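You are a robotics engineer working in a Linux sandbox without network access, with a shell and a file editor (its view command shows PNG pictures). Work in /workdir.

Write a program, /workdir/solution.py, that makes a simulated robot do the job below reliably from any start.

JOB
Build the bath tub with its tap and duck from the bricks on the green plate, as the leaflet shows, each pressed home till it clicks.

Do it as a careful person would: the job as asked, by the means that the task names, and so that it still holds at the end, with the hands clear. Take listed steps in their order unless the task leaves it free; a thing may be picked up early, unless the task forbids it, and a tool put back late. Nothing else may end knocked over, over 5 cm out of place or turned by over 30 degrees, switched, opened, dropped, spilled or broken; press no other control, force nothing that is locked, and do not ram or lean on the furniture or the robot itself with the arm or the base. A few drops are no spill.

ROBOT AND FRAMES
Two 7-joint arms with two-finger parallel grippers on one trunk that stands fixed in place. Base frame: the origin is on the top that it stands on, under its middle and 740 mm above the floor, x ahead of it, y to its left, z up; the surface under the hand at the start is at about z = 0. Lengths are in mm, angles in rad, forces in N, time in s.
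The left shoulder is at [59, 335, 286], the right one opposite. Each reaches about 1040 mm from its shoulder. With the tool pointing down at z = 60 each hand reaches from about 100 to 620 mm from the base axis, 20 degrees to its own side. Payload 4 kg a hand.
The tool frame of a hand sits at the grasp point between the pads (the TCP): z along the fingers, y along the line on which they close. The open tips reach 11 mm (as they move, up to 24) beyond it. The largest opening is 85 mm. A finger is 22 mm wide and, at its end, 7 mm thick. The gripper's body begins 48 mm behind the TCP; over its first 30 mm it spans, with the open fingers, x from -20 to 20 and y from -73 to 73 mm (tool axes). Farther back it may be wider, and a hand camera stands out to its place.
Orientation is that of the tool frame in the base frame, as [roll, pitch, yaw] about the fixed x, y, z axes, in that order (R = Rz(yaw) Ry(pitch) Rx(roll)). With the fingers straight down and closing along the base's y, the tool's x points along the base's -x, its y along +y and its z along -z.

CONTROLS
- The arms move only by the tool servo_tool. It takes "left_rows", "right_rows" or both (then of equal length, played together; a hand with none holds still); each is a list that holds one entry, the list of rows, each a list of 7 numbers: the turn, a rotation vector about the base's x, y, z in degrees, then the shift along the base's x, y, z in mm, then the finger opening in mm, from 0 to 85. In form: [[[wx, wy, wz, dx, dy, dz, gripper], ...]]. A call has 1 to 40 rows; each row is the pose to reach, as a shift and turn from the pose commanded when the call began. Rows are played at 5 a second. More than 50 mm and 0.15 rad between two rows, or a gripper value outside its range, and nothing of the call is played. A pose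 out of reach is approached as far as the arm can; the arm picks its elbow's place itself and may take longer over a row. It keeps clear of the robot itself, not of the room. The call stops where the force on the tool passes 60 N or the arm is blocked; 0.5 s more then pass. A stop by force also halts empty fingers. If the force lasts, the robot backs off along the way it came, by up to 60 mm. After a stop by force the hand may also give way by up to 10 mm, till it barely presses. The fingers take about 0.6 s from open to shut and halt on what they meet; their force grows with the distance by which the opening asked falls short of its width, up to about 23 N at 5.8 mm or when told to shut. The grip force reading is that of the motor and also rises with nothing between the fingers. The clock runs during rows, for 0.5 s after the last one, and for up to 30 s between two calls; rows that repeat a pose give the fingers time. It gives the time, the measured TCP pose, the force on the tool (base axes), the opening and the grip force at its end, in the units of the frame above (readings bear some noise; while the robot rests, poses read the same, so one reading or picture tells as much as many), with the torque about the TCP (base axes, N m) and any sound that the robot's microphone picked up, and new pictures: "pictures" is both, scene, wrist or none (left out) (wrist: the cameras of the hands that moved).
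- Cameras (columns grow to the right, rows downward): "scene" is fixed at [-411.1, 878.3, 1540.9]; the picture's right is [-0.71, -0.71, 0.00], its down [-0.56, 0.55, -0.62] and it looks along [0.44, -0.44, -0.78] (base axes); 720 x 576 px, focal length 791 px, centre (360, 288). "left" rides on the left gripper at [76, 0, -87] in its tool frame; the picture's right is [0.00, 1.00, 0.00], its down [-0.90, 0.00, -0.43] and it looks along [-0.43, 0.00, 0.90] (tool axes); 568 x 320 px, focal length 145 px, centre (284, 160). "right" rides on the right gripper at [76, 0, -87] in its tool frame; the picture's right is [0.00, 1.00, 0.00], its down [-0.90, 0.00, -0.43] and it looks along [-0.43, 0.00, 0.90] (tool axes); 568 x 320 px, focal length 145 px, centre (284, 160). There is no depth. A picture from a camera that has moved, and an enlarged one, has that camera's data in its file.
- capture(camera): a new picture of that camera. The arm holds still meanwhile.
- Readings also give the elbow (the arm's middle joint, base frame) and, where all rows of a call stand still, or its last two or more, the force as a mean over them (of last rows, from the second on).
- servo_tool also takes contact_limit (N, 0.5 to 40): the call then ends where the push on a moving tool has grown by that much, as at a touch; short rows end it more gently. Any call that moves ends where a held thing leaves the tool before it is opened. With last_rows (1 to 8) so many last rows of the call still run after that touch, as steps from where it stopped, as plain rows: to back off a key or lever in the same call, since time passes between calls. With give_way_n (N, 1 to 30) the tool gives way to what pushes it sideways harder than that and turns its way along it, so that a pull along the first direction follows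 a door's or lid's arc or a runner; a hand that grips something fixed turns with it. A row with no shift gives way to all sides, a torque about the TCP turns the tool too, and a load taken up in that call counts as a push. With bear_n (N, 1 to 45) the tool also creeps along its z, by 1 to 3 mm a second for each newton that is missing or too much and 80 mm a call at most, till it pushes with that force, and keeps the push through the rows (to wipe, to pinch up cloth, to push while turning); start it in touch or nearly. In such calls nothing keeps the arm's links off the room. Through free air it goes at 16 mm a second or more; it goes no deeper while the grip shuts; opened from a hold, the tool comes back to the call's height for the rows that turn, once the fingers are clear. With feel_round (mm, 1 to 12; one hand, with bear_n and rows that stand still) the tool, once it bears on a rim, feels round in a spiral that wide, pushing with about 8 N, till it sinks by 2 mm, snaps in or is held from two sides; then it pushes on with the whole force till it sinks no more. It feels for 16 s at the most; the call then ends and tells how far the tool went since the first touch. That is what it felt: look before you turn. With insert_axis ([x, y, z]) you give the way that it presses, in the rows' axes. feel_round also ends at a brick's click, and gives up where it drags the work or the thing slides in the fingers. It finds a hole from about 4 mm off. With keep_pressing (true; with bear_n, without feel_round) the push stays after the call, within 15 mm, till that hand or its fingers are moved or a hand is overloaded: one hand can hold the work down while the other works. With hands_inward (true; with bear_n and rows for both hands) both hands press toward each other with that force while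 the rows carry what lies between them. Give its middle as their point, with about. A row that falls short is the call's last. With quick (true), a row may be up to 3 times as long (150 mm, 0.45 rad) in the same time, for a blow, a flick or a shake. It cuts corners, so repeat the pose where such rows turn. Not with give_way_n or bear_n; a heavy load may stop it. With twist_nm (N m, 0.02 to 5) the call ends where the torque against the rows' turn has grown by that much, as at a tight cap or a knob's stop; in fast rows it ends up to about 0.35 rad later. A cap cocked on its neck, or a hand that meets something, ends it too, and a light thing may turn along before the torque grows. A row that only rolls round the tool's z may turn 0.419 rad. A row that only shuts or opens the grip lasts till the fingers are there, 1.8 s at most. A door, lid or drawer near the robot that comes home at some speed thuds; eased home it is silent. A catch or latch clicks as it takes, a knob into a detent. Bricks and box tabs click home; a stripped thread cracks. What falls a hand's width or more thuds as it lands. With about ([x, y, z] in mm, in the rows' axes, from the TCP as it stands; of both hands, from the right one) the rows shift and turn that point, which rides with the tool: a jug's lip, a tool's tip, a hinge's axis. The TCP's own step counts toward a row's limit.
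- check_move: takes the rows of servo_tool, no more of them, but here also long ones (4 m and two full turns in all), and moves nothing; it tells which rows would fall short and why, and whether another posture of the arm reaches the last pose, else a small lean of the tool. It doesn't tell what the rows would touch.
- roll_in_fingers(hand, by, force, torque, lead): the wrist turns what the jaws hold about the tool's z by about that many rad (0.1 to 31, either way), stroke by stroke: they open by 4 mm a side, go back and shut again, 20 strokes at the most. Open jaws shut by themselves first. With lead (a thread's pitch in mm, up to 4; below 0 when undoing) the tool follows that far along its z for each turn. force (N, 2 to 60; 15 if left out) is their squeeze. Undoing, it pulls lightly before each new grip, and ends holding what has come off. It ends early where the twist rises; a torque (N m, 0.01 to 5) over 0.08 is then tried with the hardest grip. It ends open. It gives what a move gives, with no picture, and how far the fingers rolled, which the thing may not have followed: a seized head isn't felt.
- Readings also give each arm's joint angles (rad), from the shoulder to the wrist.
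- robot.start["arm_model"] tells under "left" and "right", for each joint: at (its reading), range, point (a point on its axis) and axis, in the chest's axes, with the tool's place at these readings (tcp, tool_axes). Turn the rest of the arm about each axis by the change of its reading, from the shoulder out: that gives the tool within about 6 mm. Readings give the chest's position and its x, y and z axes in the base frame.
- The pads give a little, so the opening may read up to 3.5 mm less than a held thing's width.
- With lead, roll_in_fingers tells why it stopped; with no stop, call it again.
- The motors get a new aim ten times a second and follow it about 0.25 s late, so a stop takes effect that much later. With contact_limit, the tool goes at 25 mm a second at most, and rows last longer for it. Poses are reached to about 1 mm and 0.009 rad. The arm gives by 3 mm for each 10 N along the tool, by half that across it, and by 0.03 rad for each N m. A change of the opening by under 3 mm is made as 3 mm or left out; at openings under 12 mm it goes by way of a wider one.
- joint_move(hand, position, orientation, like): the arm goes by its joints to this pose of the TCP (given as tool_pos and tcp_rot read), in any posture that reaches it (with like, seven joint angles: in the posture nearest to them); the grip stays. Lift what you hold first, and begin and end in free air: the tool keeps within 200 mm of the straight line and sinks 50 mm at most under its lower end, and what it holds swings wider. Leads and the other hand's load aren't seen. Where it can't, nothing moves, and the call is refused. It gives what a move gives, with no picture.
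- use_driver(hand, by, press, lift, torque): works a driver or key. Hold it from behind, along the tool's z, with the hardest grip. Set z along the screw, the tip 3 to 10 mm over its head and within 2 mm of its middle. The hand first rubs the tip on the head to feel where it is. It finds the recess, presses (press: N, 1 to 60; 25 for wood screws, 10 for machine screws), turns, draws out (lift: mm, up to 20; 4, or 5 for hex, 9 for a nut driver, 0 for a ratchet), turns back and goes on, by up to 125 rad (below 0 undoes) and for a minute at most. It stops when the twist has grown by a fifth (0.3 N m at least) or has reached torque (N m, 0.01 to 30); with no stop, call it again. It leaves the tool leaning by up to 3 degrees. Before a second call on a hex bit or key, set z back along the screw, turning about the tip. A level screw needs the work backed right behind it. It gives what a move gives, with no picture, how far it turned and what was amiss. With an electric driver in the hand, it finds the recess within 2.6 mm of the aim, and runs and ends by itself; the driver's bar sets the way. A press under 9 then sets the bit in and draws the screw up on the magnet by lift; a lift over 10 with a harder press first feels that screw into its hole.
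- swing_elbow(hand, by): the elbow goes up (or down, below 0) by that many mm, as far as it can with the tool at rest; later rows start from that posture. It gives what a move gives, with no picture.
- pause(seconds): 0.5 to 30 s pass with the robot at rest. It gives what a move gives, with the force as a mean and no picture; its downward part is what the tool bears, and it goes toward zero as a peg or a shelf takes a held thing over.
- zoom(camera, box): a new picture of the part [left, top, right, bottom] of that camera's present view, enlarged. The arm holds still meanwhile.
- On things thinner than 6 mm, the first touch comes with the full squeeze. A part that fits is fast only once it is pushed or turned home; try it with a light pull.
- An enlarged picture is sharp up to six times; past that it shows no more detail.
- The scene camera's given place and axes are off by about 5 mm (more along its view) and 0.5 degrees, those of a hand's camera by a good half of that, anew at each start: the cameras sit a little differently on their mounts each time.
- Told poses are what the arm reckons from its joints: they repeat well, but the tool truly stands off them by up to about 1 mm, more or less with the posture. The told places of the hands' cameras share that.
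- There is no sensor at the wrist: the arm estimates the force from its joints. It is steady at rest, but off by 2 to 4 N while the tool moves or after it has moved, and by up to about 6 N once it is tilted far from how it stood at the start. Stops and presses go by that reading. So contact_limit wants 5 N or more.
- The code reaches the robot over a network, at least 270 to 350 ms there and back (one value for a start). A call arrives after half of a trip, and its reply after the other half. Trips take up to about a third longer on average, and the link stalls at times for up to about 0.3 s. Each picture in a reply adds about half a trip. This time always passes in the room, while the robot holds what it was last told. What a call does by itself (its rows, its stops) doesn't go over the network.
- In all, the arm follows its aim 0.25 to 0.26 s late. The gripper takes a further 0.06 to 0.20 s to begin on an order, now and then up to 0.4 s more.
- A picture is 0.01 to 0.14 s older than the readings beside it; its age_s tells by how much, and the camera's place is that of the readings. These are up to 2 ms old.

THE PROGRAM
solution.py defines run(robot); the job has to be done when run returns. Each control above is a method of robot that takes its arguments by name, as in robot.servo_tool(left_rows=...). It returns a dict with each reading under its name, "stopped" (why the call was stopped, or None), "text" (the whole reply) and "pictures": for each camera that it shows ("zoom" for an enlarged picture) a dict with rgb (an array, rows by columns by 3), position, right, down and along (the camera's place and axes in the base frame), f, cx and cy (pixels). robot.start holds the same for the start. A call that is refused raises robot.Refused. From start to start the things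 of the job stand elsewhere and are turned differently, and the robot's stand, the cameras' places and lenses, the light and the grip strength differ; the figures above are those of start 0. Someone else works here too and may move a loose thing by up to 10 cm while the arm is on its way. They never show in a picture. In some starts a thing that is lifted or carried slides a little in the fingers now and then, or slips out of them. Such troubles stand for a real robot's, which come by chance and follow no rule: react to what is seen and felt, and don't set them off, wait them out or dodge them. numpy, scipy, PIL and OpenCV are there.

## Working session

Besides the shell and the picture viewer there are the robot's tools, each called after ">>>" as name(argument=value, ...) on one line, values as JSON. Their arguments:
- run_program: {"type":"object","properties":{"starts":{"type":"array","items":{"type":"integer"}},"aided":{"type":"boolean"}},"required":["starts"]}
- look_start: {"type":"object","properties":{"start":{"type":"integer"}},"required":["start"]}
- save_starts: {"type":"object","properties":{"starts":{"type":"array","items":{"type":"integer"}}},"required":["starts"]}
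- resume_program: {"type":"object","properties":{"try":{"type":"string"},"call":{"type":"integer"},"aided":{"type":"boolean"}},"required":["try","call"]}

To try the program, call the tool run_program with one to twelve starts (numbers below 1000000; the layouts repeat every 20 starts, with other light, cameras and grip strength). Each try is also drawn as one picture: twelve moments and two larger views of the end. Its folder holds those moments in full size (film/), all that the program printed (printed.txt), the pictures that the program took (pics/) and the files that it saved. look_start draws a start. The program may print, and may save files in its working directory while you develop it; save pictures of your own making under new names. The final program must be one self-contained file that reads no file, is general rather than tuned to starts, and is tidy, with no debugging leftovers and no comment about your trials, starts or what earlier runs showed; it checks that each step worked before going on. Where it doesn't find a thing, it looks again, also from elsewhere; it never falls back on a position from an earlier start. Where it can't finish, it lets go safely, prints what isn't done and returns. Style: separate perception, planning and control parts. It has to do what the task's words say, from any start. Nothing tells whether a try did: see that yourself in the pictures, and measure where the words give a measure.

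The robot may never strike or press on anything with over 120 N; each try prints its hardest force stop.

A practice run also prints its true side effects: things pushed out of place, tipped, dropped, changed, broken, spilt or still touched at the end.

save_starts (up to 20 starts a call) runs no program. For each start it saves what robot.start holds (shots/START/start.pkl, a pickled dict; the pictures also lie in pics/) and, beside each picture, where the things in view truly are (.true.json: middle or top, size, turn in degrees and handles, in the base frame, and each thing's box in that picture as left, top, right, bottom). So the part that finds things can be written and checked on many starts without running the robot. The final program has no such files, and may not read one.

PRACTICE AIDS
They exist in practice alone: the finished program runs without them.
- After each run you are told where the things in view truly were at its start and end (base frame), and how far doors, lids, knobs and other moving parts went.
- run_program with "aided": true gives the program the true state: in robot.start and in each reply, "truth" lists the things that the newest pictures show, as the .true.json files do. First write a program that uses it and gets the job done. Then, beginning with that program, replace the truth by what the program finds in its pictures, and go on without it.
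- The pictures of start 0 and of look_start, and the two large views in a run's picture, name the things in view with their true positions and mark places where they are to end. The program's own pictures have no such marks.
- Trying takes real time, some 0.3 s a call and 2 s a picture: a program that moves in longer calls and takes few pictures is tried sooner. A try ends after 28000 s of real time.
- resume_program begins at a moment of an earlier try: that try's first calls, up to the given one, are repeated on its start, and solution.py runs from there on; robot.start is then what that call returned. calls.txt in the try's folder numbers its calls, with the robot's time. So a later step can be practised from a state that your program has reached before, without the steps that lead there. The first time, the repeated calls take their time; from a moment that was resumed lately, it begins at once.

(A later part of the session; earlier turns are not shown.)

>>> run_program(starts=[412,413,414,415,416,417,418,419,429,438,421,423])

```text
start 412: the program ran to its end; ended at 1034 s after 562 calls; force stops 0; side effects: none; picture: runs/024_start412/film.png
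truly, at the start (base frame, mm): green base plate middle [354.0, 41.0, 11.0], turned 160.0 degrees; pink round brick middle [311.0, 498.0, 12.0], turned -144.0 degrees; pink round brick middle [332.0, -76.0, 18.0], turned 28.0 degrees; white two-by-eight brick middle [409.0, -169.0, 18.0], turned -101.0 degrees; white two-by-four brick middle [319.0, 295.0, 18.0], turned 92.0 degrees; white two-by-two brick middle [428.0, 223.0, 18.0], turned 130.0 degrees; white two-by-four brick middle [360.0, -341.0, 12.0], turned 0.0 degrees; light blue two-by-four building plate middle [177.0, -138.0, 5.0], turned -83.0 degrees; light blue two-by-four building plate middle [473.0, 420.0, 10.0], turned 12.0 degrees; grey round brick middle [218.0, 294.0, 16.0], turned -9.0 degrees; grey round brick middle [214.0, -356.0, 12.0], turned 44.0 degrees; grey two-by-three building plate middle [192.0, 483.0, 5.0], turned 20.0 degrees; yellow two-by-three brick middle [271.0, 380.0, 18.0], turned -24.0 degrees; orange two-by-three building plate middle [330.0, -239.0, 11.0], turned -178.0 degrees; yellow two-by-two brick middle [234.0, 203.0, 18.0], turned 101.0 degrees; brick tub leaflet middle [620.0, 360.0, 133.0], turned -90.0 degrees
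truly, at the end (base frame, mm): green base plate middle [349.0, 37.0, 11.0], turned 160.0 degrees; pink round brick middle [304.0, 54.0, 24.0], turned -110.0 degrees; pink round brick middle [394.0, 21.0, 24.0], turned 70.0 degrees; white two-by-eight brick middle [349.0, 37.0, 43.0], turned 160.0 degrees; white two-by-four brick middle [394.0, 21.0, 63.0], turned -20.0 degrees; white two-by-two brick middle [349.0, 37.0, 63.0], turned 70.0 degrees; white two-by-four brick middle [304.0, 53.0, 63.0], turned -20.0 degrees; light blue two-by-four building plate middle [364.0, 32.0, 75.0], turned -20.0 degrees; light blue two-by-four building plate middle [304.0, 53.0, 75.0], turned -20.0 degrees; grey round brick middle [409.0, 15.0, 101.0], turned 70.0 degrees; grey round brick middle [409.0, 15.0, 82.0], turned 70.0 degrees; grey two-by-three building plate middle [402.0, 18.0, 114.0], turned -20.0 degrees; yellow two-by-three brick middle [311.0, 51.0, 88.0], turned -20.0 degrees; orange two-by-three building plate middle [326.0, 45.0, 101.0], turned 160.0 degrees; yellow two-by-two brick middle [319.0, 48.0, 114.0], turned 160.0 degrees
The bath tub is built.

start 413: the program ran to its end; ended at 1001 s after 583 calls; force stops 0; side effects: none; picture: runs/024_start413/film.png
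truly, at the start (base frame, mm): green base plate middle [358.0, 15.0, 11.0], turned 88.0 degrees; pink round brick middle [389.0, 431.0, 12.0], turned -78.0 degrees; pink round brick middle [180.0, -177.0, 12.0], turned -102.0 degrees; white two-by-eight brick middle [391.0, -322.0, 18.0], turned -179.0 degrees; white two-by-four brick middle [334.0, 186.0, 18.0], turned 6.0 degrees; white two-by-two brick middle [413.0, 180.0, 18.0], turned -18.0 degrees; white two-by-four brick middle [265.0, -374.0, 16.0], turned -19.0 degrees; light blue two-by-four building plate middle [357.0, -128.0, 11.0], turned -88.0 degrees; light blue two-by-four building plate middle [468.0, 355.0, 11.0], turned -28.0 degrees; grey round brick middle [230.0, -77.0, 18.0], turned -100.0 degrees; grey round brick middle [309.0, -266.0, 18.0], turned 124.0 degrees; grey two-by-three building plate middle [183.0, 263.0, 5.0], turned 105.0 degrees; yellow two-by-three brick middle [313.0, 336.0, 18.0], turned 84.0 degrees; orange two-by-three building plate middle [202.0, -241.0, 5.0], turned -94.0 degrees; yellow two-by-two brick middle [212.0, 122.0, 16.0], turned 64.0 degrees; purple t-shirt middle [626.0, -272.0, 31.0], its own corners (two of the hem, then the upper outer ends) [[594.0, -283.0, 9.0], [620.0, -290.0, 1.0], [684.0, -358.0, 1.0], [599.0, -172.0, 2.0]], the middle of its top edge [670.0, -255.0, 2.0], 21% lying open
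truly, at the end (base frame, mm): green base plate middle [352.0, 18.0, 11.0], turned 89.0 degrees; pink round brick middle [353.0, 66.0, 24.0], turned -91.0 degrees; pink round brick middle [351.0, -30.0, 24.0], turned 179.0 degrees; white two-by-eight brick middle [352.0, 18.0, 43.0], turned -91.0 degrees; white two-by-four brick middle [353.0, 66.0, 63.0], turned 89.0 degrees; white two-by-two brick middle [352.0, 18.0, 63.0], turned -1.0 degrees; white two-by-four brick middle [351.0, -30.0, 63.0], turned -91.0 degrees; light blue two-by-four building plate middle [352.0, 34.0, 76.0], turned -91.0 degrees; light blue two-by-four building plate middle [351.0, -30.0, 75.0], turned -91.0 degrees; grey round brick middle [353.0, 82.0, 82.0], turned -91.0 degrees; grey round brick middle [353.0, 82.0, 101.0], turned 179.0 degrees; grey two-by-three building plate middle [353.0, 74.0, 114.0], turned 89.0 degrees; yellow two-by-three brick middle [351.0, -22.0, 88.0], turned 89.0 degrees; orange two-by-three building plate middle [351.0, -6.0, 101.0], turned -91.0 degrees; yellow two-by-two brick middle [351.0, -14.0, 114.0], turned 89.0 degrees
The bath tub is built.

start 414: the program ran to its end; ended at 943 s after 509 calls; force stops 0; side effects: none; picture: runs/024_start414/film.png
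truly, at the start (base frame, mm): green base plate middle [401.0, -2.0, 11.0], turned -172.0 degrees; pink round brick middle [358.0, 415.0, 12.0], turned -65.0 degrees; pink round brick middle [219.0, -101.0, 15.0], turned 19.0 degrees; white two-by-eight brick middle [381.0, -214.0, 18.0], turned 92.0 degrees; white two-by-four brick middle [330.0, 165.0, 18.0], turned 88.0 degrees; white two-by-two brick middle [435.0, 223.0, 18.0], turned -14.0 degrees; white two-by-four brick middle [349.0, -347.0, 18.0], turned 119.0 degrees; light blue two-by-four building plate middle [318.0, -186.0, 11.0], turned 91.0 degrees; light blue two-by-four building plate middle [450.0, 309.0, 11.0], turned 91.0 degrees; grey round brick middle [250.0, 87.0, 18.0], turned 42.0 degrees; grey round brick middle [203.0, -406.0, 12.0], turned -95.0 degrees; grey two-by-three building plate middle [160.0, 285.0, 5.0], turned -114.0 degrees; yellow two-by-three brick middle [268.0, 421.0, 12.0], turned 99.0 degrees; orange two-by-three building plate middle [222.0, -280.0, 11.0], turned 18.0 degrees; yellow two-by-two brick middle [245.0, 140.0, 18.0], turned -77.0 degrees; brick tub leaflet middle [620.0, 310.0, 133.0], turned -90.0 degrees
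truly, at the end (base frame, mm): green base plate middle [397.0, -3.0, 11.0], turned -173.0 degrees; pink round brick middle [445.0, 3.0, 24.0], turned 7.0 degrees; pink round brick middle [350.0, -8.0, 24.0], turned 7.0 degrees; white two-by-eight brick middle [397.0, -3.0, 43.0], turned 7.0 degrees; white two-by-four brick middle [350.0, -8.0, 63.0], turned 7.0 degrees; white two-by-two brick middle [397.0, -3.0, 63.0], turned 7.0 degrees; white two-by-four brick middle [445.0, 3.0, 63.0], turned -173.0 degrees; light blue two-by-four building plate middle [445.0, 3.0, 75.0], turned -173.0 degrees; light blue two-by-four building plate middle [382.0, -5.0, 75.0], turned 7.0 degrees; grey round brick middle [334.0, -10.0, 82.0], turned 97.0 degrees; grey round brick middle [334.0, -10.0, 101.0], turned -173.0 degrees; grey two-by-three building plate middle [342.0, -9.0, 114.0], turned -173.0 degrees; yellow two-by-three brick middle [437.0, 2.0, 88.0], turned 7.0 degrees; orange two-by-three building plate middle [421.0, 0.0, 101.0], turned 7.0 degrees; yellow two-by-two brick middle [429.0, 1.0, 114.0], turned -83.0 degrees
The bath tub is built.

start 415: the program ran to its end; ended at 1013 s after 533 calls; force stops 0; side effects: none; picture: runs/024_start415/film.png
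truly, at the start (base frame, mm): green base plate middle [399.0, 15.0, 11.0], turned -42.0 degrees; pink round brick middle [266.0, 410.0, 12.0], turned 81.0 degrees; pink round brick middle [240.0, -147.0, 18.0], turned -126.0 degrees; white two-by-eight brick middle [367.0, -276.0, 18.0], turned 163.0 degrees; white two-by-four brick middle [326.0, 203.0, 18.0], turned -11.0 degrees; white two-by-two brick middle [418.0, 208.0, 18.0], turned -159.0 degrees; white two-by-four brick middle [203.0, -260.0, 15.0], turned -133.0 degrees; light blue two-by-four building plate middle [318.0, -186.0, 11.0], turned 91.0 degrees; light blue two-by-four building plate middle [450.0, 309.0, 11.0], turned 91.0 degrees; grey round brick middle [204.0, 176.0, 12.0], turned -36.0 degrees; grey round brick middle [282.0, -370.0, 15.0], turned 23.0 degrees; grey two-by-three building plate middle [180.0, 365.0, 5.0], turned -45.0 degrees; yellow two-by-three brick middle [329.0, 420.0, 12.0], turned 30.0 degrees; orange two-by-three building plate middle [200.0, -415.0, 5.0], turned -142.0 degrees; yellow two-by-two brick middle [219.0, 72.0, 17.0], turned 98.0 degrees; brick tub leaflet middle [620.0, 310.0, 133.0], turned -90.0 degrees
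truly, at the end (base frame, mm): green base plate middle [396.0, 15.0, 11.0], turned -42.0 degrees; pink round brick middle [432.0, -17.0, 24.0], turned 138.0 degrees; pink round brick middle [360.0, 47.0, 24.0], turned -132.0 degrees; white two-by-eight brick middle [396.0, 15.0, 43.0], turned 138.0 degrees; white two-by-four brick middle [360.0, 47.0, 63.0], turned 138.0 degrees; white two-by-two brick middle [396.0, 15.0, 63.0], turned 49.0 degrees; white two-by-four brick middle [432.0, -17.0, 63.0], turned 138.0 degrees; light blue two-by-four building plate middle [384.0, 26.0, 75.0], turned 139.0 degrees; light blue two-by-four building plate middle [432.0, -17.0, 75.0], turned 139.0 degrees; grey round brick middle [348.0, 57.0, 82.0], turned -42.0 degrees; grey round brick middle [348.0, 57.0, 101.0], turned -42.0 degrees; grey two-by-three building plate middle [354.0, 52.0, 114.0], turned 138.0 degrees; yellow two-by-three brick middle [426.0, -12.0, 88.0], turned -41.0 degrees; orange two-by-three building plate middle [414.0, -1.0, 101.0], turned 139.0 degrees; yellow two-by-two brick middle [420.0, -6.0, 114.0], turned 138.0 degrees
The bath tub is built.

start 416: the program ran to its end; ended at 882 s after 486 calls; force stops 0; side effects: none; picture: runs/024_start416/film.png
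truly, at the start (base frame, mm): green base plate middle [349.0, 15.0, 11.0], turned -157.0 degrees; pink round brick middle [318.0, 421.0, 12.0], turned -175.0 degrees; pink round brick middle [233.0, -114.0, 18.0], turned -29.0 degrees; white two-by-eight brick middle [361.0, -211.0, 18.0], turned -46.0 degrees; white two-by-four brick middle [286.0, 146.0, 18.0], turned -157.0 degrees; white two-by-two brick middle [366.0, 171.0, 18.0], turned 76.0 degrees; white two-by-four brick middle [198.0, -240.0, 18.0], turned -73.0 degrees; light blue two-by-four building plate middle [156.0, -100.0, 9.0], turned 9.0 degrees; light blue two-by-four building plate middle [406.0, 330.0, 11.0], turned -137.0 degrees; grey round brick middle [147.0, 155.0, 12.0], turned 149.0 degrees; grey round brick middle [263.0, -247.0, 18.0], turned 92.0 degrees; grey two-by-three building plate middle [160.0, 355.0, 9.0], turned 123.0 degrees; yellow two-by-three brick middle [243.0, 413.0, 12.0], turned 22.0 degrees; orange two-by-three building plate middle [161.0, -421.0, 5.0], turned 73.0 degrees; yellow two-by-two brick middle [160.0, 74.0, 15.0], turned 58.0 degrees; purple t-shirt middle [576.0, -272.0, 31.0], its own corners (two of the hem, then the upper outer ends) [[544.0, -283.0, 9.0], [570.0, -290.0, 1.0], [634.0, -358.0, 1.0], [549.0, -172.0, 2.0]], the middle of its top edge [620.0, -255.0, 2.0], 21% lying open
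truly, at the end (base frame, mm): green base plate middle [346.0, 19.0, 11.0], turned -156.0 degrees; pink round brick middle [390.0, 38.0, 24.0], turned -66.0 degrees; pink round brick middle [302.0, -1.0, 24.0], turned -66.0 degrees; white two-by-eight brick middle [346.0, 19.0, 43.0], turned 24.0 degrees; white two-by-four brick middle [390.0, 38.0, 63.0], turned -156.0 degrees; white two-by-two brick middle [346.0, 19.0, 63.0], turned 114.0 degrees; white two-by-four brick middle [302.0, -1.0, 63.0], turned 24.0 degrees; light blue two-by-four building plate middle [390.0, 38.0, 75.0], turned 24.0 degrees; light blue two-by-four building plate middle [331.0, 12.0, 75.0], turned -156.0 degrees; grey round brick middle [288.0, -7.0, 101.0], turned 114.0 degrees; grey round brick middle [288.0, -7.0, 82.0], turned 114.0 degrees; grey two-by-three building plate middle [295.0, -4.0, 114.0], turned 24.0 degrees; yellow two-by-three brick middle [383.0, 35.0, 88.0], turned 24.0 degrees; orange two-by-three building plate middle [368.0, 28.0, 101.0], turned 24.0 degrees; yellow two-by-two brick middle [375.0, 32.0, 114.0], turned 24.0 degrees
The bath tub is built.

start 417: the program ran to its end; ended at 908 s after 500 calls; force stops 0; side effects: none; picture: runs/024_start417/film.png
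truly, at the start (base frame, mm): green base plate middle [356.0, 7.0, 11.0], turned -167.0 degrees; pink round brick middle [381.0, 378.0, 12.0], turned -168.0 degrees; pink round brick middle [178.0, -104.0, 12.0], turned -78.0 degrees; white two-by-eight brick middle [417.0, -238.0, 18.0], turned -134.0 degrees; white two-by-four brick middle [377.0, 170.0, 18.0], turned -110.0 degrees; white two-by-two brick middle [315.0, 162.0, 18.0], turned 59.0 degrees; white two-by-four brick middle [304.0, -367.0, 17.0], turned 83.0 degrees; light blue two-by-four building plate middle [284.0, -163.0, 11.0], turned 117.0 degrees; light blue two-by-four building plate middle [476.0, 317.0, 11.0], turned 68.0 degrees; grey round brick middle [219.0, 170.0, 15.0], turned 11.0 degrees; grey round brick middle [362.0, -359.0, 18.0], turned -6.0 degrees; grey two-by-three building plate middle [176.0, 296.0, 5.0], turned 60.0 degrees; yellow two-by-three brick middle [320.0, 415.0, 12.0], turned 112.0 degrees; orange two-by-three building plate middle [210.0, -216.0, 9.0], turned 7.0 degrees; yellow two-by-two brick middle [209.0, 0.0, 15.0], turned 22.0 degrees; purple t-shirt middle [626.0, -272.0, 31.0], its own corners (two of the hem, then the upper outer ends) [[594.0, -283.0, 9.0], [620.0, -290.0, 1.0], [684.0, -358.0, 1.0], [599.0, -172.0, 2.0]], the middle of its top edge [670.0, -255.0, 2.0], 21% lying open
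truly, at the end (base frame, mm): green base plate middle [351.0, 3.0, 11.0], turned -167.0 degrees; pink round brick middle [305.0, -7.0, 24.0], turned -167.0 degrees; pink round brick middle [398.0, 14.0, 24.0], turned -167.0 degrees; white two-by-eight brick middle [351.0, 3.0, 43.0], turned -167.0 degrees; white two-by-four brick middle [398.0, 14.0, 63.0], turned -167.0 degrees; white two-by-two brick middle [351.0, 3.0, 63.0], turned 13.0 degrees; white two-by-four brick middle [305.0, -8.0, 63.0], turned -167.0 degrees; light blue two-by-four building plate middle [367.0, 7.0, 75.0], turned -167.0 degrees; light blue two-by-four building plate middle [305.0, -8.0, 75.0], turned -167.0 degrees; grey round brick middle [414.0, 18.0, 82.0], turned 13.0 degrees; grey round brick middle [414.0, 18.0, 101.0], turned 13.0 degrees; grey two-by-three building plate middle [406.0, 16.0, 114.0], turned 13.0 degrees; yellow two-by-three brick middle [312.0, -6.0, 88.0], turned 13.0 degrees; orange two-by-three building plate middle [328.0, -2.0, 101.0], turned 13.0 degrees; yellow two-by-two brick middle [320.0, -4.0, 114.0], turned 13.0 degrees
The bath tub is built.

start 418: the program ran to its end; ended at 832 s after 483 calls; force stops 0; side effects: none; picture: runs/024_start418/film.png
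truly, at the start (base frame, mm): green base plate middle [272.0, 69.0, 11.0], turned -8.0 degrees; pink round brick middle [332.0, 425.0, 12.0], turned -23.0 degrees; pink round brick middle [214.0, -153.0, 15.0], turned -135.0 degrees; white two-by-eight brick middle [414.0, -233.0, 18.0], turned -45.0 degrees; white two-by-four brick middle [319.0, 245.0, 18.0], turned 92.0 degrees; white two-by-two brick middle [435.0, 214.0, 18.0], turned 34.0 degrees; white two-by-four brick middle [275.0, -404.0, 12.0], turned 129.0 degrees; light blue two-by-four building plate middle [182.0, -335.0, 5.0], turned 133.0 degrees; light blue two-by-four building plate middle [450.0, 309.0, 11.0], turned 91.0 degrees; grey round brick middle [254.0, 161.0, 18.0], turned 100.0 degrees; grey round brick middle [203.0, -228.0, 12.0], turned -11.0 degrees; grey two-by-three building plate middle [256.0, 297.0, 11.0], turned -1.0 degrees; yellow two-by-three brick middle [427.0, 430.0, 12.0], turned 83.0 degrees; orange two-by-three building plate middle [275.0, -276.0, 11.0], turned -124.0 degrees; yellow two-by-two brick middle [195.0, 228.0, 12.0], turned 111.0 degrees; brick tub leaflet middle [621.0, 322.0, 133.0], turned -89.0 degrees
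truly, at the end (base frame, mm): green base plate middle [270.0, 68.0, 11.0], turned -7.0 degrees; pink round brick middle [222.0, 74.0, 24.0], turned 83.0 degrees; pink round brick middle [317.0, 62.0, 24.0], turned -97.0 degrees; white two-by-eight brick middle [270.0, 68.0, 43.0], turned -7.0 degrees; white two-by-four brick middle [317.0, 62.0, 63.0], turned -7.0 degrees; white two-by-two brick middle [270.0, 68.0, 63.0], turned -7.0 degrees; white two-by-four brick middle [222.0, 74.0, 63.0], turned 173.0 degrees; light blue two-by-four building plate middle [222.0, 74.0, 75.0], turned 173.0 degrees; light blue two-by-four building plate middle [286.0, 66.0, 75.0], turned 173.0 degrees; grey round brick middle [333.0, 60.0, 101.0], turned 83.0 degrees; grey round brick middle [333.0, 60.0, 82.0], turned -7.0 degrees; grey two-by-three building plate middle [325.0, 61.0, 114.0], turned -7.0 degrees; yellow two-by-three brick middle [230.0, 73.0, 88.0], turned -7.0 degrees; orange two-by-three building plate middle [246.0, 71.0, 101.0], turned -7.0 degrees; yellow two-by-two brick middle [238.0, 72.0, 114.0], turned -7.0 degrees
The bath tub is built.

start 419: the program ran to its end; ended at 818 s after 465 calls; force stops 0; side effects: none; picture: runs/024_start419/film.png
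truly, at the start (base frame, mm): green base plate middle [414.0, 10.0, 11.0], turned -53.0 degrees; pink round brick middle [393.0, 433.0, 12.0], turned 106.0 degrees; pink round brick middle [219.0, -139.0, 16.0], turned 103.0 degrees; white two-by-eight brick middle [434.0, -239.0, 18.0], turned -50.0 degrees; white two-by-four brick middle [359.0, 171.0, 18.0], turned 67.0 degrees; white two-by-two brick middle [308.0, 254.0, 18.0], turned 68.0 degrees; white two-by-four brick middle [299.0, -298.0, 18.0], turned 90.0 degrees; light blue two-by-four building plate middle [318.0, -186.0, 11.0], turned 91.0 degrees; light blue two-by-four building plate middle [467.0, 314.0, 11.0], turned 26.0 degrees; grey round brick middle [183.0, 184.0, 12.0], turned -52.0 degrees; grey round brick middle [294.0, -418.0, 12.0], turned 99.0 degrees; grey two-by-three building plate middle [218.0, 348.0, 10.0], turned 56.0 degrees; yellow two-by-three brick middle [336.0, 324.0, 18.0], turned -142.0 degrees; orange two-by-three building plate middle [218.0, -242.0, 10.0], turned 147.0 degrees; yellow two-by-two brick middle [185.0, 110.0, 12.0], turned -118.0 degrees; purple t-shirt middle [626.0, -272.0, 31.0], its own corners (two of the hem, then the upper outer ends) [[594.0, -283.0, 9.0], [620.0, -290.0, 1.0], [684.0, -358.0, 1.0], [599.0, -172.0, 2.0]], the middle of its top edge [670.0, -255.0, 2.0], 21% lying open
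truly, at the end (base frame, mm): green base plate middle [408.0, 12.0, 11.0], turned -52.0 degrees; pink round brick middle [379.0, 50.0, 24.0], turned 38.0 degrees; pink round brick middle [438.0, -26.0, 24.0], turned 128.0 degrees; white two-by-eight brick middle [408.0, 12.0, 43.0], turned -52.0 degrees; white two-by-four brick middle [379.0, 50.0, 63.0], turned 128.0 degrees; white two-by-two brick middle [408.0, 12.0, 63.0], turned -142.0 degrees; white two-by-four brick middle [438.0, -26.0, 63.0], turned 128.0 degrees; light blue two-by-four building plate middle [399.0, 25.0, 75.0], turned 128.0 degrees; light blue two-by-four building plate middle [438.0, -25.0, 75.0], turned 128.0 degrees; grey round brick middle [369.0, 63.0, 82.0], turned -52.0 degrees; grey round brick middle [369.0, 63.0, 101.0], turned 38.0 degrees; grey two-by-three building plate middle [374.0, 57.0, 114.0], turned 128.0 degrees; yellow two-by-three brick middle [433.0, -19.0, 88.0], turned -52.0 degrees; orange two-by-three building plate middle [423.0, -6.0, 101.0], turned 128.0 degrees; yellow two-by-two brick middle [428.0, -13.0, 114.0], turned -142.0 degrees
The bath tub is built.

start 429: the program ran to its end; ended at 946 s after 556 calls; force stops 0; side effects: none; picture: runs/024_start429/film.png
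truly, at the start (base frame, mm): green base plate middle [244.0, 30.0, 11.0], turned -27.0 degrees; pink round brick middle [379.0, 500.0, 12.0], turned -136.0 degrees; pink round brick middle [199.0, -131.0, 18.0], turned 24.0 degrees; white two-by-eight brick middle [403.0, -151.0, 18.0], turned 106.0 degrees; white two-by-four brick middle [367.0, 220.0, 18.0], turned -71.0 degrees; white two-by-two brick middle [305.0, 274.0, 18.0], turned -132.0 degrees; white two-by-four brick middle [293.0, -282.0, 18.0], turned 159.0 degrees; light blue two-by-four building plate middle [301.0, -109.0, 11.0], turned -146.0 degrees; light blue two-by-four building plate middle [430.0, 368.0, 11.0], turned -114.0 degrees; grey round brick middle [200.0, 273.0, 18.0], turned 5.0 degrees; grey round brick middle [157.0, -243.0, 12.0], turned 104.0 degrees; grey two-by-three building plate middle [160.0, 376.0, 9.0], turned 111.0 degrees; yellow two-by-three brick middle [274.0, 441.0, 12.0], turned 101.0 degrees; orange two-by-three building plate middle [165.0, -348.0, 5.0], turned -146.0 degrees; brick tub leaflet middle [576.0, 409.0, 133.0], turned -90.0 degrees; purple t-shirt middle [576.0, -222.0, 31.0], its own corners (two of the hem, then the upper outer ends) [[544.0, -233.0, 9.0], [570.0, -240.0, 1.0], [634.0, -308.0, 1.0], [549.0, -122.0, 2.0]], the middle of its top edge [620.0, -205.0, 2.0], 21% lying open
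truly, at the end (base frame, mm): green base plate middle [238.0, 31.0, 11.0], turned -27.0 degrees; pink round brick middle [280.0, 9.0, 24.0], turned 153.0 degrees; pink round brick middle [195.0, 53.0, 24.0], turned -27.0 degrees; white two-by-eight brick middle [238.0, 31.0, 43.0], turned 153.0 degrees; white two-by-four brick middle [195.0, 53.0, 63.0], turned -27.0 degrees; white two-by-two brick middle [238.0, 31.0, 63.0], turned -27.0 degrees; white two-by-four brick middle [280.0, 9.0, 63.0], turned 153.0 degrees; light blue two-by-four building plate middle [252.0, 24.0, 75.0], turned 153.0 degrees; light blue two-by-four building plate middle [195.0, 53.0, 75.0], turned -27.0 degrees; grey round brick middle [295.0, 1.0, 82.0], turned -117.0 degrees; grey round brick middle [295.0, 1.0, 101.0], turned 63.0 degrees; grey two-by-three building plate middle [288.0, 5.0, 114.0], turned 153.0 degrees; yellow two-by-three brick middle [202.0, 49.0, 88.0], turned 153.0 degrees; orange two-by-three building plate middle [216.0, 42.0, 101.0], turned 153.0 degrees; yellow two-by-two brick middle [209.0, 45.0, 114.0], turned -27.0 degrees; brick tub leaflet middle [576.0, 409.0, 133.0], turned -90.0 degrees
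The bath tub is built.

start 438: the program ran to its end; ended at 950 s after 572 calls; force stops 0; side effects: none; picture: runs/024_start438/film.png
truly, at the start (base frame, mm): green base plate middle [272.0, 69.0, 11.0], turned -8.0 degrees; pink round brick middle [332.0, 425.0, 12.0], turned -23.0 degrees; pink round brick middle [214.0, -153.0, 15.0], turned -135.0 degrees; white two-by-eight brick middle [414.0, -233.0, 18.0], turned -45.0 degrees; white two-by-four brick middle [319.0, 245.0, 18.0], turned 92.0 degrees; white two-by-two brick middle [435.0, 214.0, 18.0], turned 34.0 degrees; white two-by-four brick middle [275.0, -404.0, 12.0], turned 129.0 degrees; light blue two-by-four building plate middle [182.0, -335.0, 5.0], turned 133.0 degrees; light blue two-by-four building plate middle [450.0, 309.0, 11.0], turned 91.0 degrees; grey round brick middle [254.0, 161.0, 18.0], turned 100.0 degrees; grey round brick middle [203.0, -228.0, 12.0], turned -11.0 degrees; grey two-by-three building plate middle [256.0, 297.0, 11.0], turned -1.0 degrees; yellow two-by-three brick middle [427.0, 430.0, 12.0], turned 83.0 degrees; orange two-by-three building plate middle [275.0, -276.0, 11.0], turned -124.0 degrees; yellow two-by-two brick middle [195.0, 228.0, 12.0], turned 111.0 degrees; play board middle [360.0, 0.0, 3.0], turned -90.0 degrees
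truly, at the end (base frame, mm): green base plate middle [270.0, 70.0, 11.0], turned -8.0 degrees; pink round brick middle [223.0, 77.0, 24.0], turned 82.0 degrees; pink round brick middle [318.0, 63.0, 24.0], turned -98.0 degrees; white two-by-eight brick middle [270.0, 70.0, 43.0], turned -8.0 degrees; white two-by-four brick middle [318.0, 63.0, 63.0], turned -8.0 degrees; white two-by-two brick middle [270.0, 70.0, 63.0], turned -8.0 degrees; white two-by-four brick middle [223.0, 77.0, 63.0], turned 172.0 degrees; light blue two-by-four building plate middle [223.0, 77.0, 75.0], turned 172.0 degrees; light blue two-by-four building plate middle [286.0, 67.0, 75.0], turned 172.0 degrees; grey round brick middle [334.0, 60.0, 101.0], turned 82.0 degrees; grey round brick middle [334.0, 60.0, 82.0], turned -8.0 degrees; grey two-by-three building plate middle [326.0, 61.0, 114.0], turned -8.0 degrees; yellow two-by-three brick middle [231.0, 75.0, 88.0], turned -8.0 degrees; orange two-by-three building plate middle [247.0, 73.0, 101.0], turned -8.0 degrees; yellow two-by-two brick middle [239.0, 74.0, 114.0], turned -9.0 degrees
The bath tub is built.

start 421: the program ran to its end; ended at 898 s after 516 calls; force stops 0; side effects: none; picture: runs/024_start421/film.png
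truly, at the start (base frame, mm): green base plate middle [409.0, 97.0, 11.0], turned 169.0 degrees; pink round brick middle [293.0, 528.0, 12.0], turned 93.0 degrees; pink round brick middle [183.0, -185.0, 12.0], turned 1.0 degrees; white two-by-eight brick middle [439.0, -136.0, 18.0], turned 3.0 degrees; white two-by-four brick middle [338.0, 251.0, 18.0], turned 38.0 degrees; white two-by-two brick middle [309.0, 327.0, 18.0], turned -9.0 degrees; white two-by-four brick middle [328.0, -274.0, 16.0], turned -31.0 degrees; light blue two-by-four building plate middle [321.0, -42.0, 11.0], turned 88.0 degrees; light blue two-by-four building plate middle [475.0, 465.0, 11.0], turned -116.0 degrees; grey round brick middle [218.0, 348.0, 16.0], turned -176.0 degrees; grey round brick middle [229.0, -237.0, 18.0], turned 98.0 degrees; grey two-by-three building plate middle [172.0, 437.0, 5.0], turned -11.0 degrees; yellow two-by-three brick middle [372.0, 480.0, 15.0], turned -71.0 degrees; orange two-by-three building plate middle [239.0, -127.0, 11.0], turned -10.0 degrees; yellow two-by-two brick middle [258.0, 136.0, 18.0], turned -99.0 degrees; brick tub leaflet middle [630.0, 431.0, 133.0], turned -89.0 degrees
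truly, at the end (base frame, mm): green base plate middle [404.0, 97.0, 11.0], turned 170.0 degrees; pink round brick middle [452.0, 89.0, 24.0], turned -10.0 degrees; pink round brick middle [357.0, 106.0, 24.0], turned -10.0 degrees; white two-by-eight brick middle [404.0, 97.0, 43.0], turned -10.0 degrees; white two-by-four brick middle [357.0, 106.0, 63.0], turned -10.0 degrees; white two-by-two brick middle [404.0, 97.0, 63.0], turned -10.0 degrees; white two-by-four brick middle [452.0, 89.0, 63.0], turned -10.0 degrees; light blue two-by-four building plate middle [389.0, 100.0, 75.0], turned 170.0 degrees; light blue two-by-four building plate middle [452.0, 89.0, 75.0], turned 170.0 degrees; grey round brick middle [341.0, 108.0, 101.0], turned -100.0 degrees; grey round brick middle [341.0, 108.0, 82.0], turned 80.0 degrees; grey two-by-three building plate middle [349.0, 107.0, 114.0], turned -10.0 degrees; yellow two-by-three brick middle [444.0, 90.0, 88.0], turned 170.0 degrees; orange two-by-three building plate middle [428.0, 93.0, 101.0], turned -10.0 degrees; yellow two-by-two brick middle [436.0, 91.0, 114.0], turned 170.0 degrees
The bath tub is built.

start 423: the program ran to its end; ended at 835 s after 476 calls; force stops 0; side effects: none; picture: runs/024_start423/film.png
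truly, at the start (base frame, mm): green base plate middle [323.0, 24.0, 11.0], turned -91.0 degrees; pink round brick middle [352.0, 414.0, 12.0], turned -123.0 degrees; pink round brick middle [272.0, -157.0, 18.0], turned 97.0 degrees; white two-by-eight brick middle [428.0, -248.0, 18.0], turned -129.0 degrees; white two-by-four brick middle [317.0, 234.0, 18.0], turned 92.0 degrees; white two-by-two brick middle [344.0, 151.0, 18.0], turned -84.0 degrees; white two-by-four brick middle [336.0, -357.0, 18.0], turned 75.0 degrees; light blue two-by-four building plate middle [184.0, -170.0, 5.0], turned 96.0 degrees; light blue two-by-four building plate middle [450.0, 309.0, 11.0], turned 91.0 degrees; grey round brick middle [236.0, 94.0, 18.0], turned 138.0 degrees; grey round brick middle [328.0, -257.0, 18.0], turned -168.0 degrees; grey two-by-three building plate middle [203.0, 270.0, 9.0], turned -46.0 degrees; yellow two-by-three brick middle [303.0, 335.0, 18.0], turned 62.0 degrees; orange two-by-three building plate middle [214.0, -250.0, 9.0], turned -80.0 degrees; yellow two-by-two brick middle [185.0, 174.0, 12.0], turned -152.0 degrees; purple t-shirt middle [626.0, -272.0, 31.0], its own corners (two of the hem, then the upper outer ends) [[594.0, -283.0, 9.0], [620.0, -290.0, 1.0], [684.0, -358.0, 1.0], [599.0, -172.0, 2.0]], the middle of its top edge [670.0, -255.0, 2.0], 21% lying open
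truly, at the end (base frame, mm): green base plate middle [315.0, 26.0, 11.0], turned -90.0 degrees; pink round brick middle [314.0, -22.0, 24.0], turned 180.0 degrees; pink round brick middle [315.0, 74.0, 24.0], turned 90.0 degrees; white two-by-eight brick middle [315.0, 26.0, 43.0], turned -90.0 degrees; white two-by-four brick middle [315.0, 74.0, 63.0], turned 90.0 degrees; white two-by-two brick middle [315.0, 26.0, 63.0], turned -90.0 degrees; white two-by-four brick middle [314.0, -22.0, 63.0], turned 90.0 degrees; light blue two-by-four building plate middle [315.0, 42.0, 75.0], turned 90.0 degrees; light blue two-by-four building plate middle [314.0, -22.0, 75.0], turned 90.0 degrees; grey round brick middle [315.0, 90.0, 82.0], turned 90.0 degrees; grey round brick middle [315.0, 90.0, 101.0], turned 180.0 degrees; grey two-by-three building plate middle [315.0, 82.0, 114.0], turned 90.0 degrees; yellow two-by-three brick middle [314.0, -14.0, 88.0], turned 90.0 degrees; orange two-by-three building plate middle [315.0, 2.0, 101.0], turned -90.0 degrees; yellow two-by-two brick middle [314.0, -6.0, 114.0], turned -90.0 degrees
The bath tub is built.
```

```bash
cd /workdir; rm -rf dev/src_v5; cp -r dev/src dev/src_v5; python dev/sum.py 024 | cut -c1-700; for d in runs/023_* runs/024_*; do echo -n "$(basename $d | sed 's/.*start//'):$(grep -o ' click' $d/log.txt | wc -l)-$(grep -o ' pop' $d/log.txt | wc -l) "; done
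```

```text
024_start412  m0.43 m0.46 V(grey 2x3 plate) V 0:RRssP!18 1:LLD 1:RRsssP!10sFFF 2:RRssP!11F!33 3:RRssP!4 4:LLsssPsF!14 5:RRD 5:RRsssP!0 6:LLssP!23 7:LLD 7:LLssP!24 8:LLsssP!20 9:RRssP!22 10:LLD 10:RRssP!10 11:LLD 11:RRssP!14 12:LLssP!15 13:RRssP!9 END real 1851 cpu 38 t1034
024_start413  m0.65 <35: the base plate is not to be felt> <53: the base plate is not to be felt> <71: the base plate is not to be felt> <89: the base plate is not to be felt> m0.69 V 0:LLssP!12 1:LLsssP!11 2:RRssPssF!24 3:RR <222: the fingers did not get hold of the white 2x4 brick> V 3:RRssPssssssP!16 4:RRssP!12 5:RRD 5:LLssP!18 6:LLssP!20 7:LLD 7:LLssP!17 8:LLssP!16 9:LLssP!9 10:RRD 10:RRssP!11 11:RRssP!16 12:LLD 12:LLssP!16 13:RRssPssssP!17 END real 1722 cpu 44 t1000
024_start414  m0.23 m0.51 V 0:LLssP!12 1:LLD 1:RRsssP!21 2:RRssPsF!21 3:RRssP!14 4:RRsssP!24 5:RRD 5:RRssP!14 6:LLsssP!20 7:LLssP!25 8:RRsssP!12 9:RRD 9:L <336: the grey round brick is not where it was> V 9:LLsssP!12 10:RRD 10:RRsssP!11 11:LLD 11:RRssP!16 12:LLssP!16 13:RRsssP!15 END real 1676 cpu 40 t943
024_start415  m0.41 m0.58 V 0:LLssP!11 1:LLD 1:RRssP!17 2:LLsssP!20 3:RRssP!15 4:RRssP!10 5:LL <198: the fingers did not get hold of the white 2x4 brick> V 5:LLssP!20 6:LLssP!21 7:LLssPssssP!19 8:RRssPsF!21 9:RRD 9:LLssP!16 10:R <384: the right arm did not get to its goal> V 10:RRssP!13 11:LLD 11:RRssP!20 12:RRD 12:LLssP!10 13:RRsssP!22 END real 1715 cpu 47 t1013
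024_start416  m0.45 m0.57 V 0:LLsssP!11 1:LLD 1:RRssP!8 2:LLsssP!20 3:LLssP!21 4:LLssP!12 5:RRssPssssP!14 6:LLssP!20 7:LLssP!21 8:LLssP!23 9:RRssP!11 10:RRD 10:RRssP!19 11:LLD 11:RRssPssF!20 12:RRD 12:LLssP!17 13:RRssP!10 END real 1536 cpu 33 t882
024_start417  m0.37 m0.22 V 0:LLssP!10 1:LLD 1:RRsssP!10 2:RRssP!17 3:RRssP!16 4:RRsssP!10 5:RRD 5:LLssP!21 6:LLsssP!19 7:LL <258: the light blue 2x4 plate slipped out of the fingers> V 7:LLssP!20 8:RRsssP!14 9:RR <334: the grey round brick slipped out of the fingers> V 9:RRssP!17 10:RRD 10:RRssP!9 11:LLD 11:RRssP!17 12:LLssP!10 13:RRssP!20 END real 1596 cpu 47 t908
024_start418  m0.31 m0.26 V 0:LLssP!10 1:LLD 1:RRsssP!12 2:RRssP!17 3:RRssP!17 4:RRsssPsF!10 5:RRD 5:LLssP!17 6:LLssP!20 7:LLssPsF!29 8:LLsssP!12 9:RRssP!10 10:RRsssP!10 11:LLssPssssP!19 12:LLssP!18 13:RR <440: the yellow 2x2 brick slipped out of the fingers> V 13:RRsssP!12 END real 1452 cpu 42 t832
024_start419  m0.50 m0.45 V 0:LLssP!11 1:LLssP!16 2:LLssP!18 3:LLsssP!17 4:RRssP!27 5:LLssP!22 6:LLssP!16 7:RRD 7:RRssP!22 8:RRssP!16 9:RRD 9:LLssP!11 10:LLD 10:RRssP!14 11:RRssP!20 12:LLssPssssP!16 13:RRssPsF!22 END real 1432 cpu 31 t818
024_start421  m0.50 m0.40 V(grey 2x3 plate) V 0:LL <80: the fingers did not get hold of the pink round brick> V(grey 2x3 plate) V 0:LLsssP!12 1:LLD 1:LLssP!10 2:LLssP!19 3:RRssP!15 4:RRssP!8 5:LLssP!20 6:LLssPsF!34 7:LLD 7:RRssP!19 8:LLssP!18 9:LLD 9:RRssP!12 10:LLD 10:RRssP!8 11:LLssP!18 12:LLssP!16 13:RRssP!14 END real 1632 cpu 47 t898
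024_start423  m0.37 m0.51 V 0:LLssP!12 1:LLD 1:LLssP!10 2:RRsssP!25 3:RRssP!22 4:RRsssP!20 5:RRD 5:RRssP!22 6:L <231: the light blue 2x4 plate is not where it was> V 6:LLssPssssPsF!25 7:RRssP!20 8:RRsssP!18 9:LLssP!16 10:RRssP!25 11:RRssP!15 12:LLssP!19 13:RRssP!19 END real 1556 cpu 42 t835
024_start429  m0.28 m0.34 V 0:LLsssP!10 1:LLssssssssD 1:LLssD 1:LLsssP!12 2:LLssssP!23 3:LLssP!13 4:RRssPssssP!11 5:RRssP!17 6:LLssP!24 7:LLD 7:RRsssP!24 8:RRssP!14 9:LLssP!16 10:LLD 10:RRssP!12 11:LLD 11:RRssP!18 12:LLD 12:LLssP!13 13:RRsssPssssPssssP!11 END real 1751 cpu 38 t946
024_start438  m0.24 m0.13 V 0:LLsssP!24 1:LL <89: the fingers did not get hold of the pink round brick> V 1:LLD 1:RRsssP!18 2:RRssPsF!25 3:RRssPsssssPssssP!1 4:RRsssPsF!12 5:RRD 5:LLssP!21 6:LLssP!27 7:LLssPsF!30 8:LLsssssP!24 9:RRssP!16 10:RRsssP!15 11:LLssP!20 12:LLssP!21 13:RR <515: the yellow 2x2 brick slipped out of the fingers> V 13:RRssPsF!11 END real 1680 cpu 49 t949
400:28-0 401:28-0 402:28-0 403:28-0 404:29-1 405:28-0 406:28-0 407:28-0 408:28-0 409:28-0 410:28-0 411:28-0 412:29-1 413:28-0 414:28-0 415:28-0 416:28-0 417:28-0 418:28-0 419:28-0 421:28-0 423:28-0 429:28-0 438:28-0 
```

```bash
cd /workdir; awk '/^\[(2[0-9]|3[0-6]|9[5-9]|10[0-9]) /' runs/024_start413/log.txt | cut -c1-260
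```

```text
[20 39s p10]   . r 4r [0.0, 0.0, 40.0] -> [358.9, 16.6, 80.2] yaw49.4 t0.3 F[1.1 1.1 0.6] o0.0 g22.4   
[21 44s p10]   . r 18r [-14.2, 10.9, 69.8] -> [344.9, 27.5, 150.0] yaw140.6 t0.1 F[ 2.  -1.5  1. ] o85.0 g0.1   [0.5, 0.6, -0.6, 1.7, 0.4, 1.0, 1.2]
[23 44s p12] MOUNT [0.15, -2.1, 7.81] r[0.12, -0.08, -0.04] plate [357.8, 15.3, 5.9] yaw-92.2 t0.0 misfit 0.65
[23 44s p12] calibrate
[24 50s p12]   . r 22r [2.2, -521.5, 147.4] -> [346.6, -493.9, 298.1] yaw-10.0 t0.0 F[1.  0.3 1.5] o85.0 g0.0   [-0.4, 0.1, 0.1, 1.8, -0.0, 1.3, 0.4]
[25 53s p12]   . r 8r [-96.4, -66.3, 31.9] -> [250.2, -560.0, 329.7] yaw-48.9 t0.3 F[ 2.2 -0.7  1.7] o85.0 g0.0   
[26 58s p12]   . l 25r [157.8, -446.1, -144.9] -> [407.7, 113.2, 185.1] yaw-106.0 t0.2 F[ 0.1 -0.8  0.8] o85.0 g0.1   [0.4, 0.4, -0.3, 1.8, 0.1, 1.0, 1.2]
[27 61s p12]   . l 7r [-63.4, -109.9, -35.1] -> [344.2, 3.5, 150.0] yaw-138.5 t0.4 F[0.7 0.6 0.8] o85.0 g0.0   
[30 66s p14]   . l 16r [25.6, -3.9, 0.0] -> [370.0, -0.2, 150.0] yaw-46.4 t0.3 F[ 0.8 -0.3  1.1] o85.0 g0.0   [0.8, 0.5, 0.0, 1.7, -0.0, 0.9, 0.0]
[33 69s p16]   . l 5r [-9.8, 14.2, -89.1] -> [360.0, 14.1, 60.7] yaw-46.4 t0.1 F[ 0.1 -0.1 -0.5] o0.0 g21.7   
[34 72s p16]   . l 9r [0.2, -0.1, -21.8] -> [360.8, 13.6, 40.5] yaw-46.9 t0.2 F[ 1.1 -0.9  2.2] o0.0 g16.7   
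[35 73s p16]   . l 4r [0.0, 0.0, 40.0] -> [360.4, 13.4, 79.4] yaw-46.9 t0.2 F[ 0.2  0.3 -0.9] o0.0 g21.9   
[35 73s p16] SETBACK in calibrate : the base plate is not to be felt
[35 73s p16] take_stock
[36 78s p16]   . l 17r [-71.4, 256.6, 264.6] -> [289.2, 270.3, 343.4] yaw0.0 t0.2 F[-0.1 -0.3 -0.2] o85.0 g0.1   [0.5, -0.2, 0.2, 1.9, 0.0, 1.4, -0.3]
[98 188s p52] calibrate
[99 195s p52]   . r 14r [-39.2, -290.6, -14.3] -> [250.0, -560.0, 329.8] yaw-48.5 t0.3 F[0.6 0.1 2. ] o85.0 g0.0   [-0.5, -0.0, 0.3, 1.8, 0.0, 1.4, 0.0]
[100 200s p52]   . l 23r [56.9, -266.8, -193.8] -> [344.8, 3.6, 150.0] yaw-137.8 t0.1 F[ 0.6 -0.1  0.9] o85.0 g0.1   [0.5, 0.5, -0.4, 1.8, 0.3, 0.9, 1.3]
[103 206s p54]   . l 16r [24.9, -3.9, 0.0] -> [370.5, -0.7, 150.3] yaw-46.8 t0.3 F[0.  0.7 0. ] o85.0 g0.1   [0.8, 0.5, -0.0, 1.7, 0.0, 0.9, -0.0]
[106 209s p56]   . l 5r [-10.6, 15.0, -89.5] -> [360.0, 15.3, 60.6] yaw-46.3 t0.1 F[ 1.3  0.4 -0.3] o0.0 g21.8   
[107 212s p56]   . l 9r [-0.1, -1.0, -21.8] -> [360.1, 13.7, 40.5] yaw-46.3 t0.1 F[1.2 0.8 2.1] o0.0 g22.1 stopped in row 9 (left hand): the force on the tool changed by as much as was asked; the commanded pose now lies on the row's line, as far along as the t
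[108 213s p56]   . l 4r [0.0, 0.0, 40.0] -> [359.8, 13.9, 80.6] yaw-46.3 t0.1 F[ 1.3 -0.4 -1.1] o0.0 g22.3   
[109 218s p56]   . l 18r [12.9, 13.2, 69.4] -> [372.7, 26.6, 149.8] yaw45.3 t0.4 F[ 2.3 -0.8  1.1] o85.0 g0.1   [1.0, 0.5, 0.4, 1.8, -0.2, 0.9, -1.3]
```

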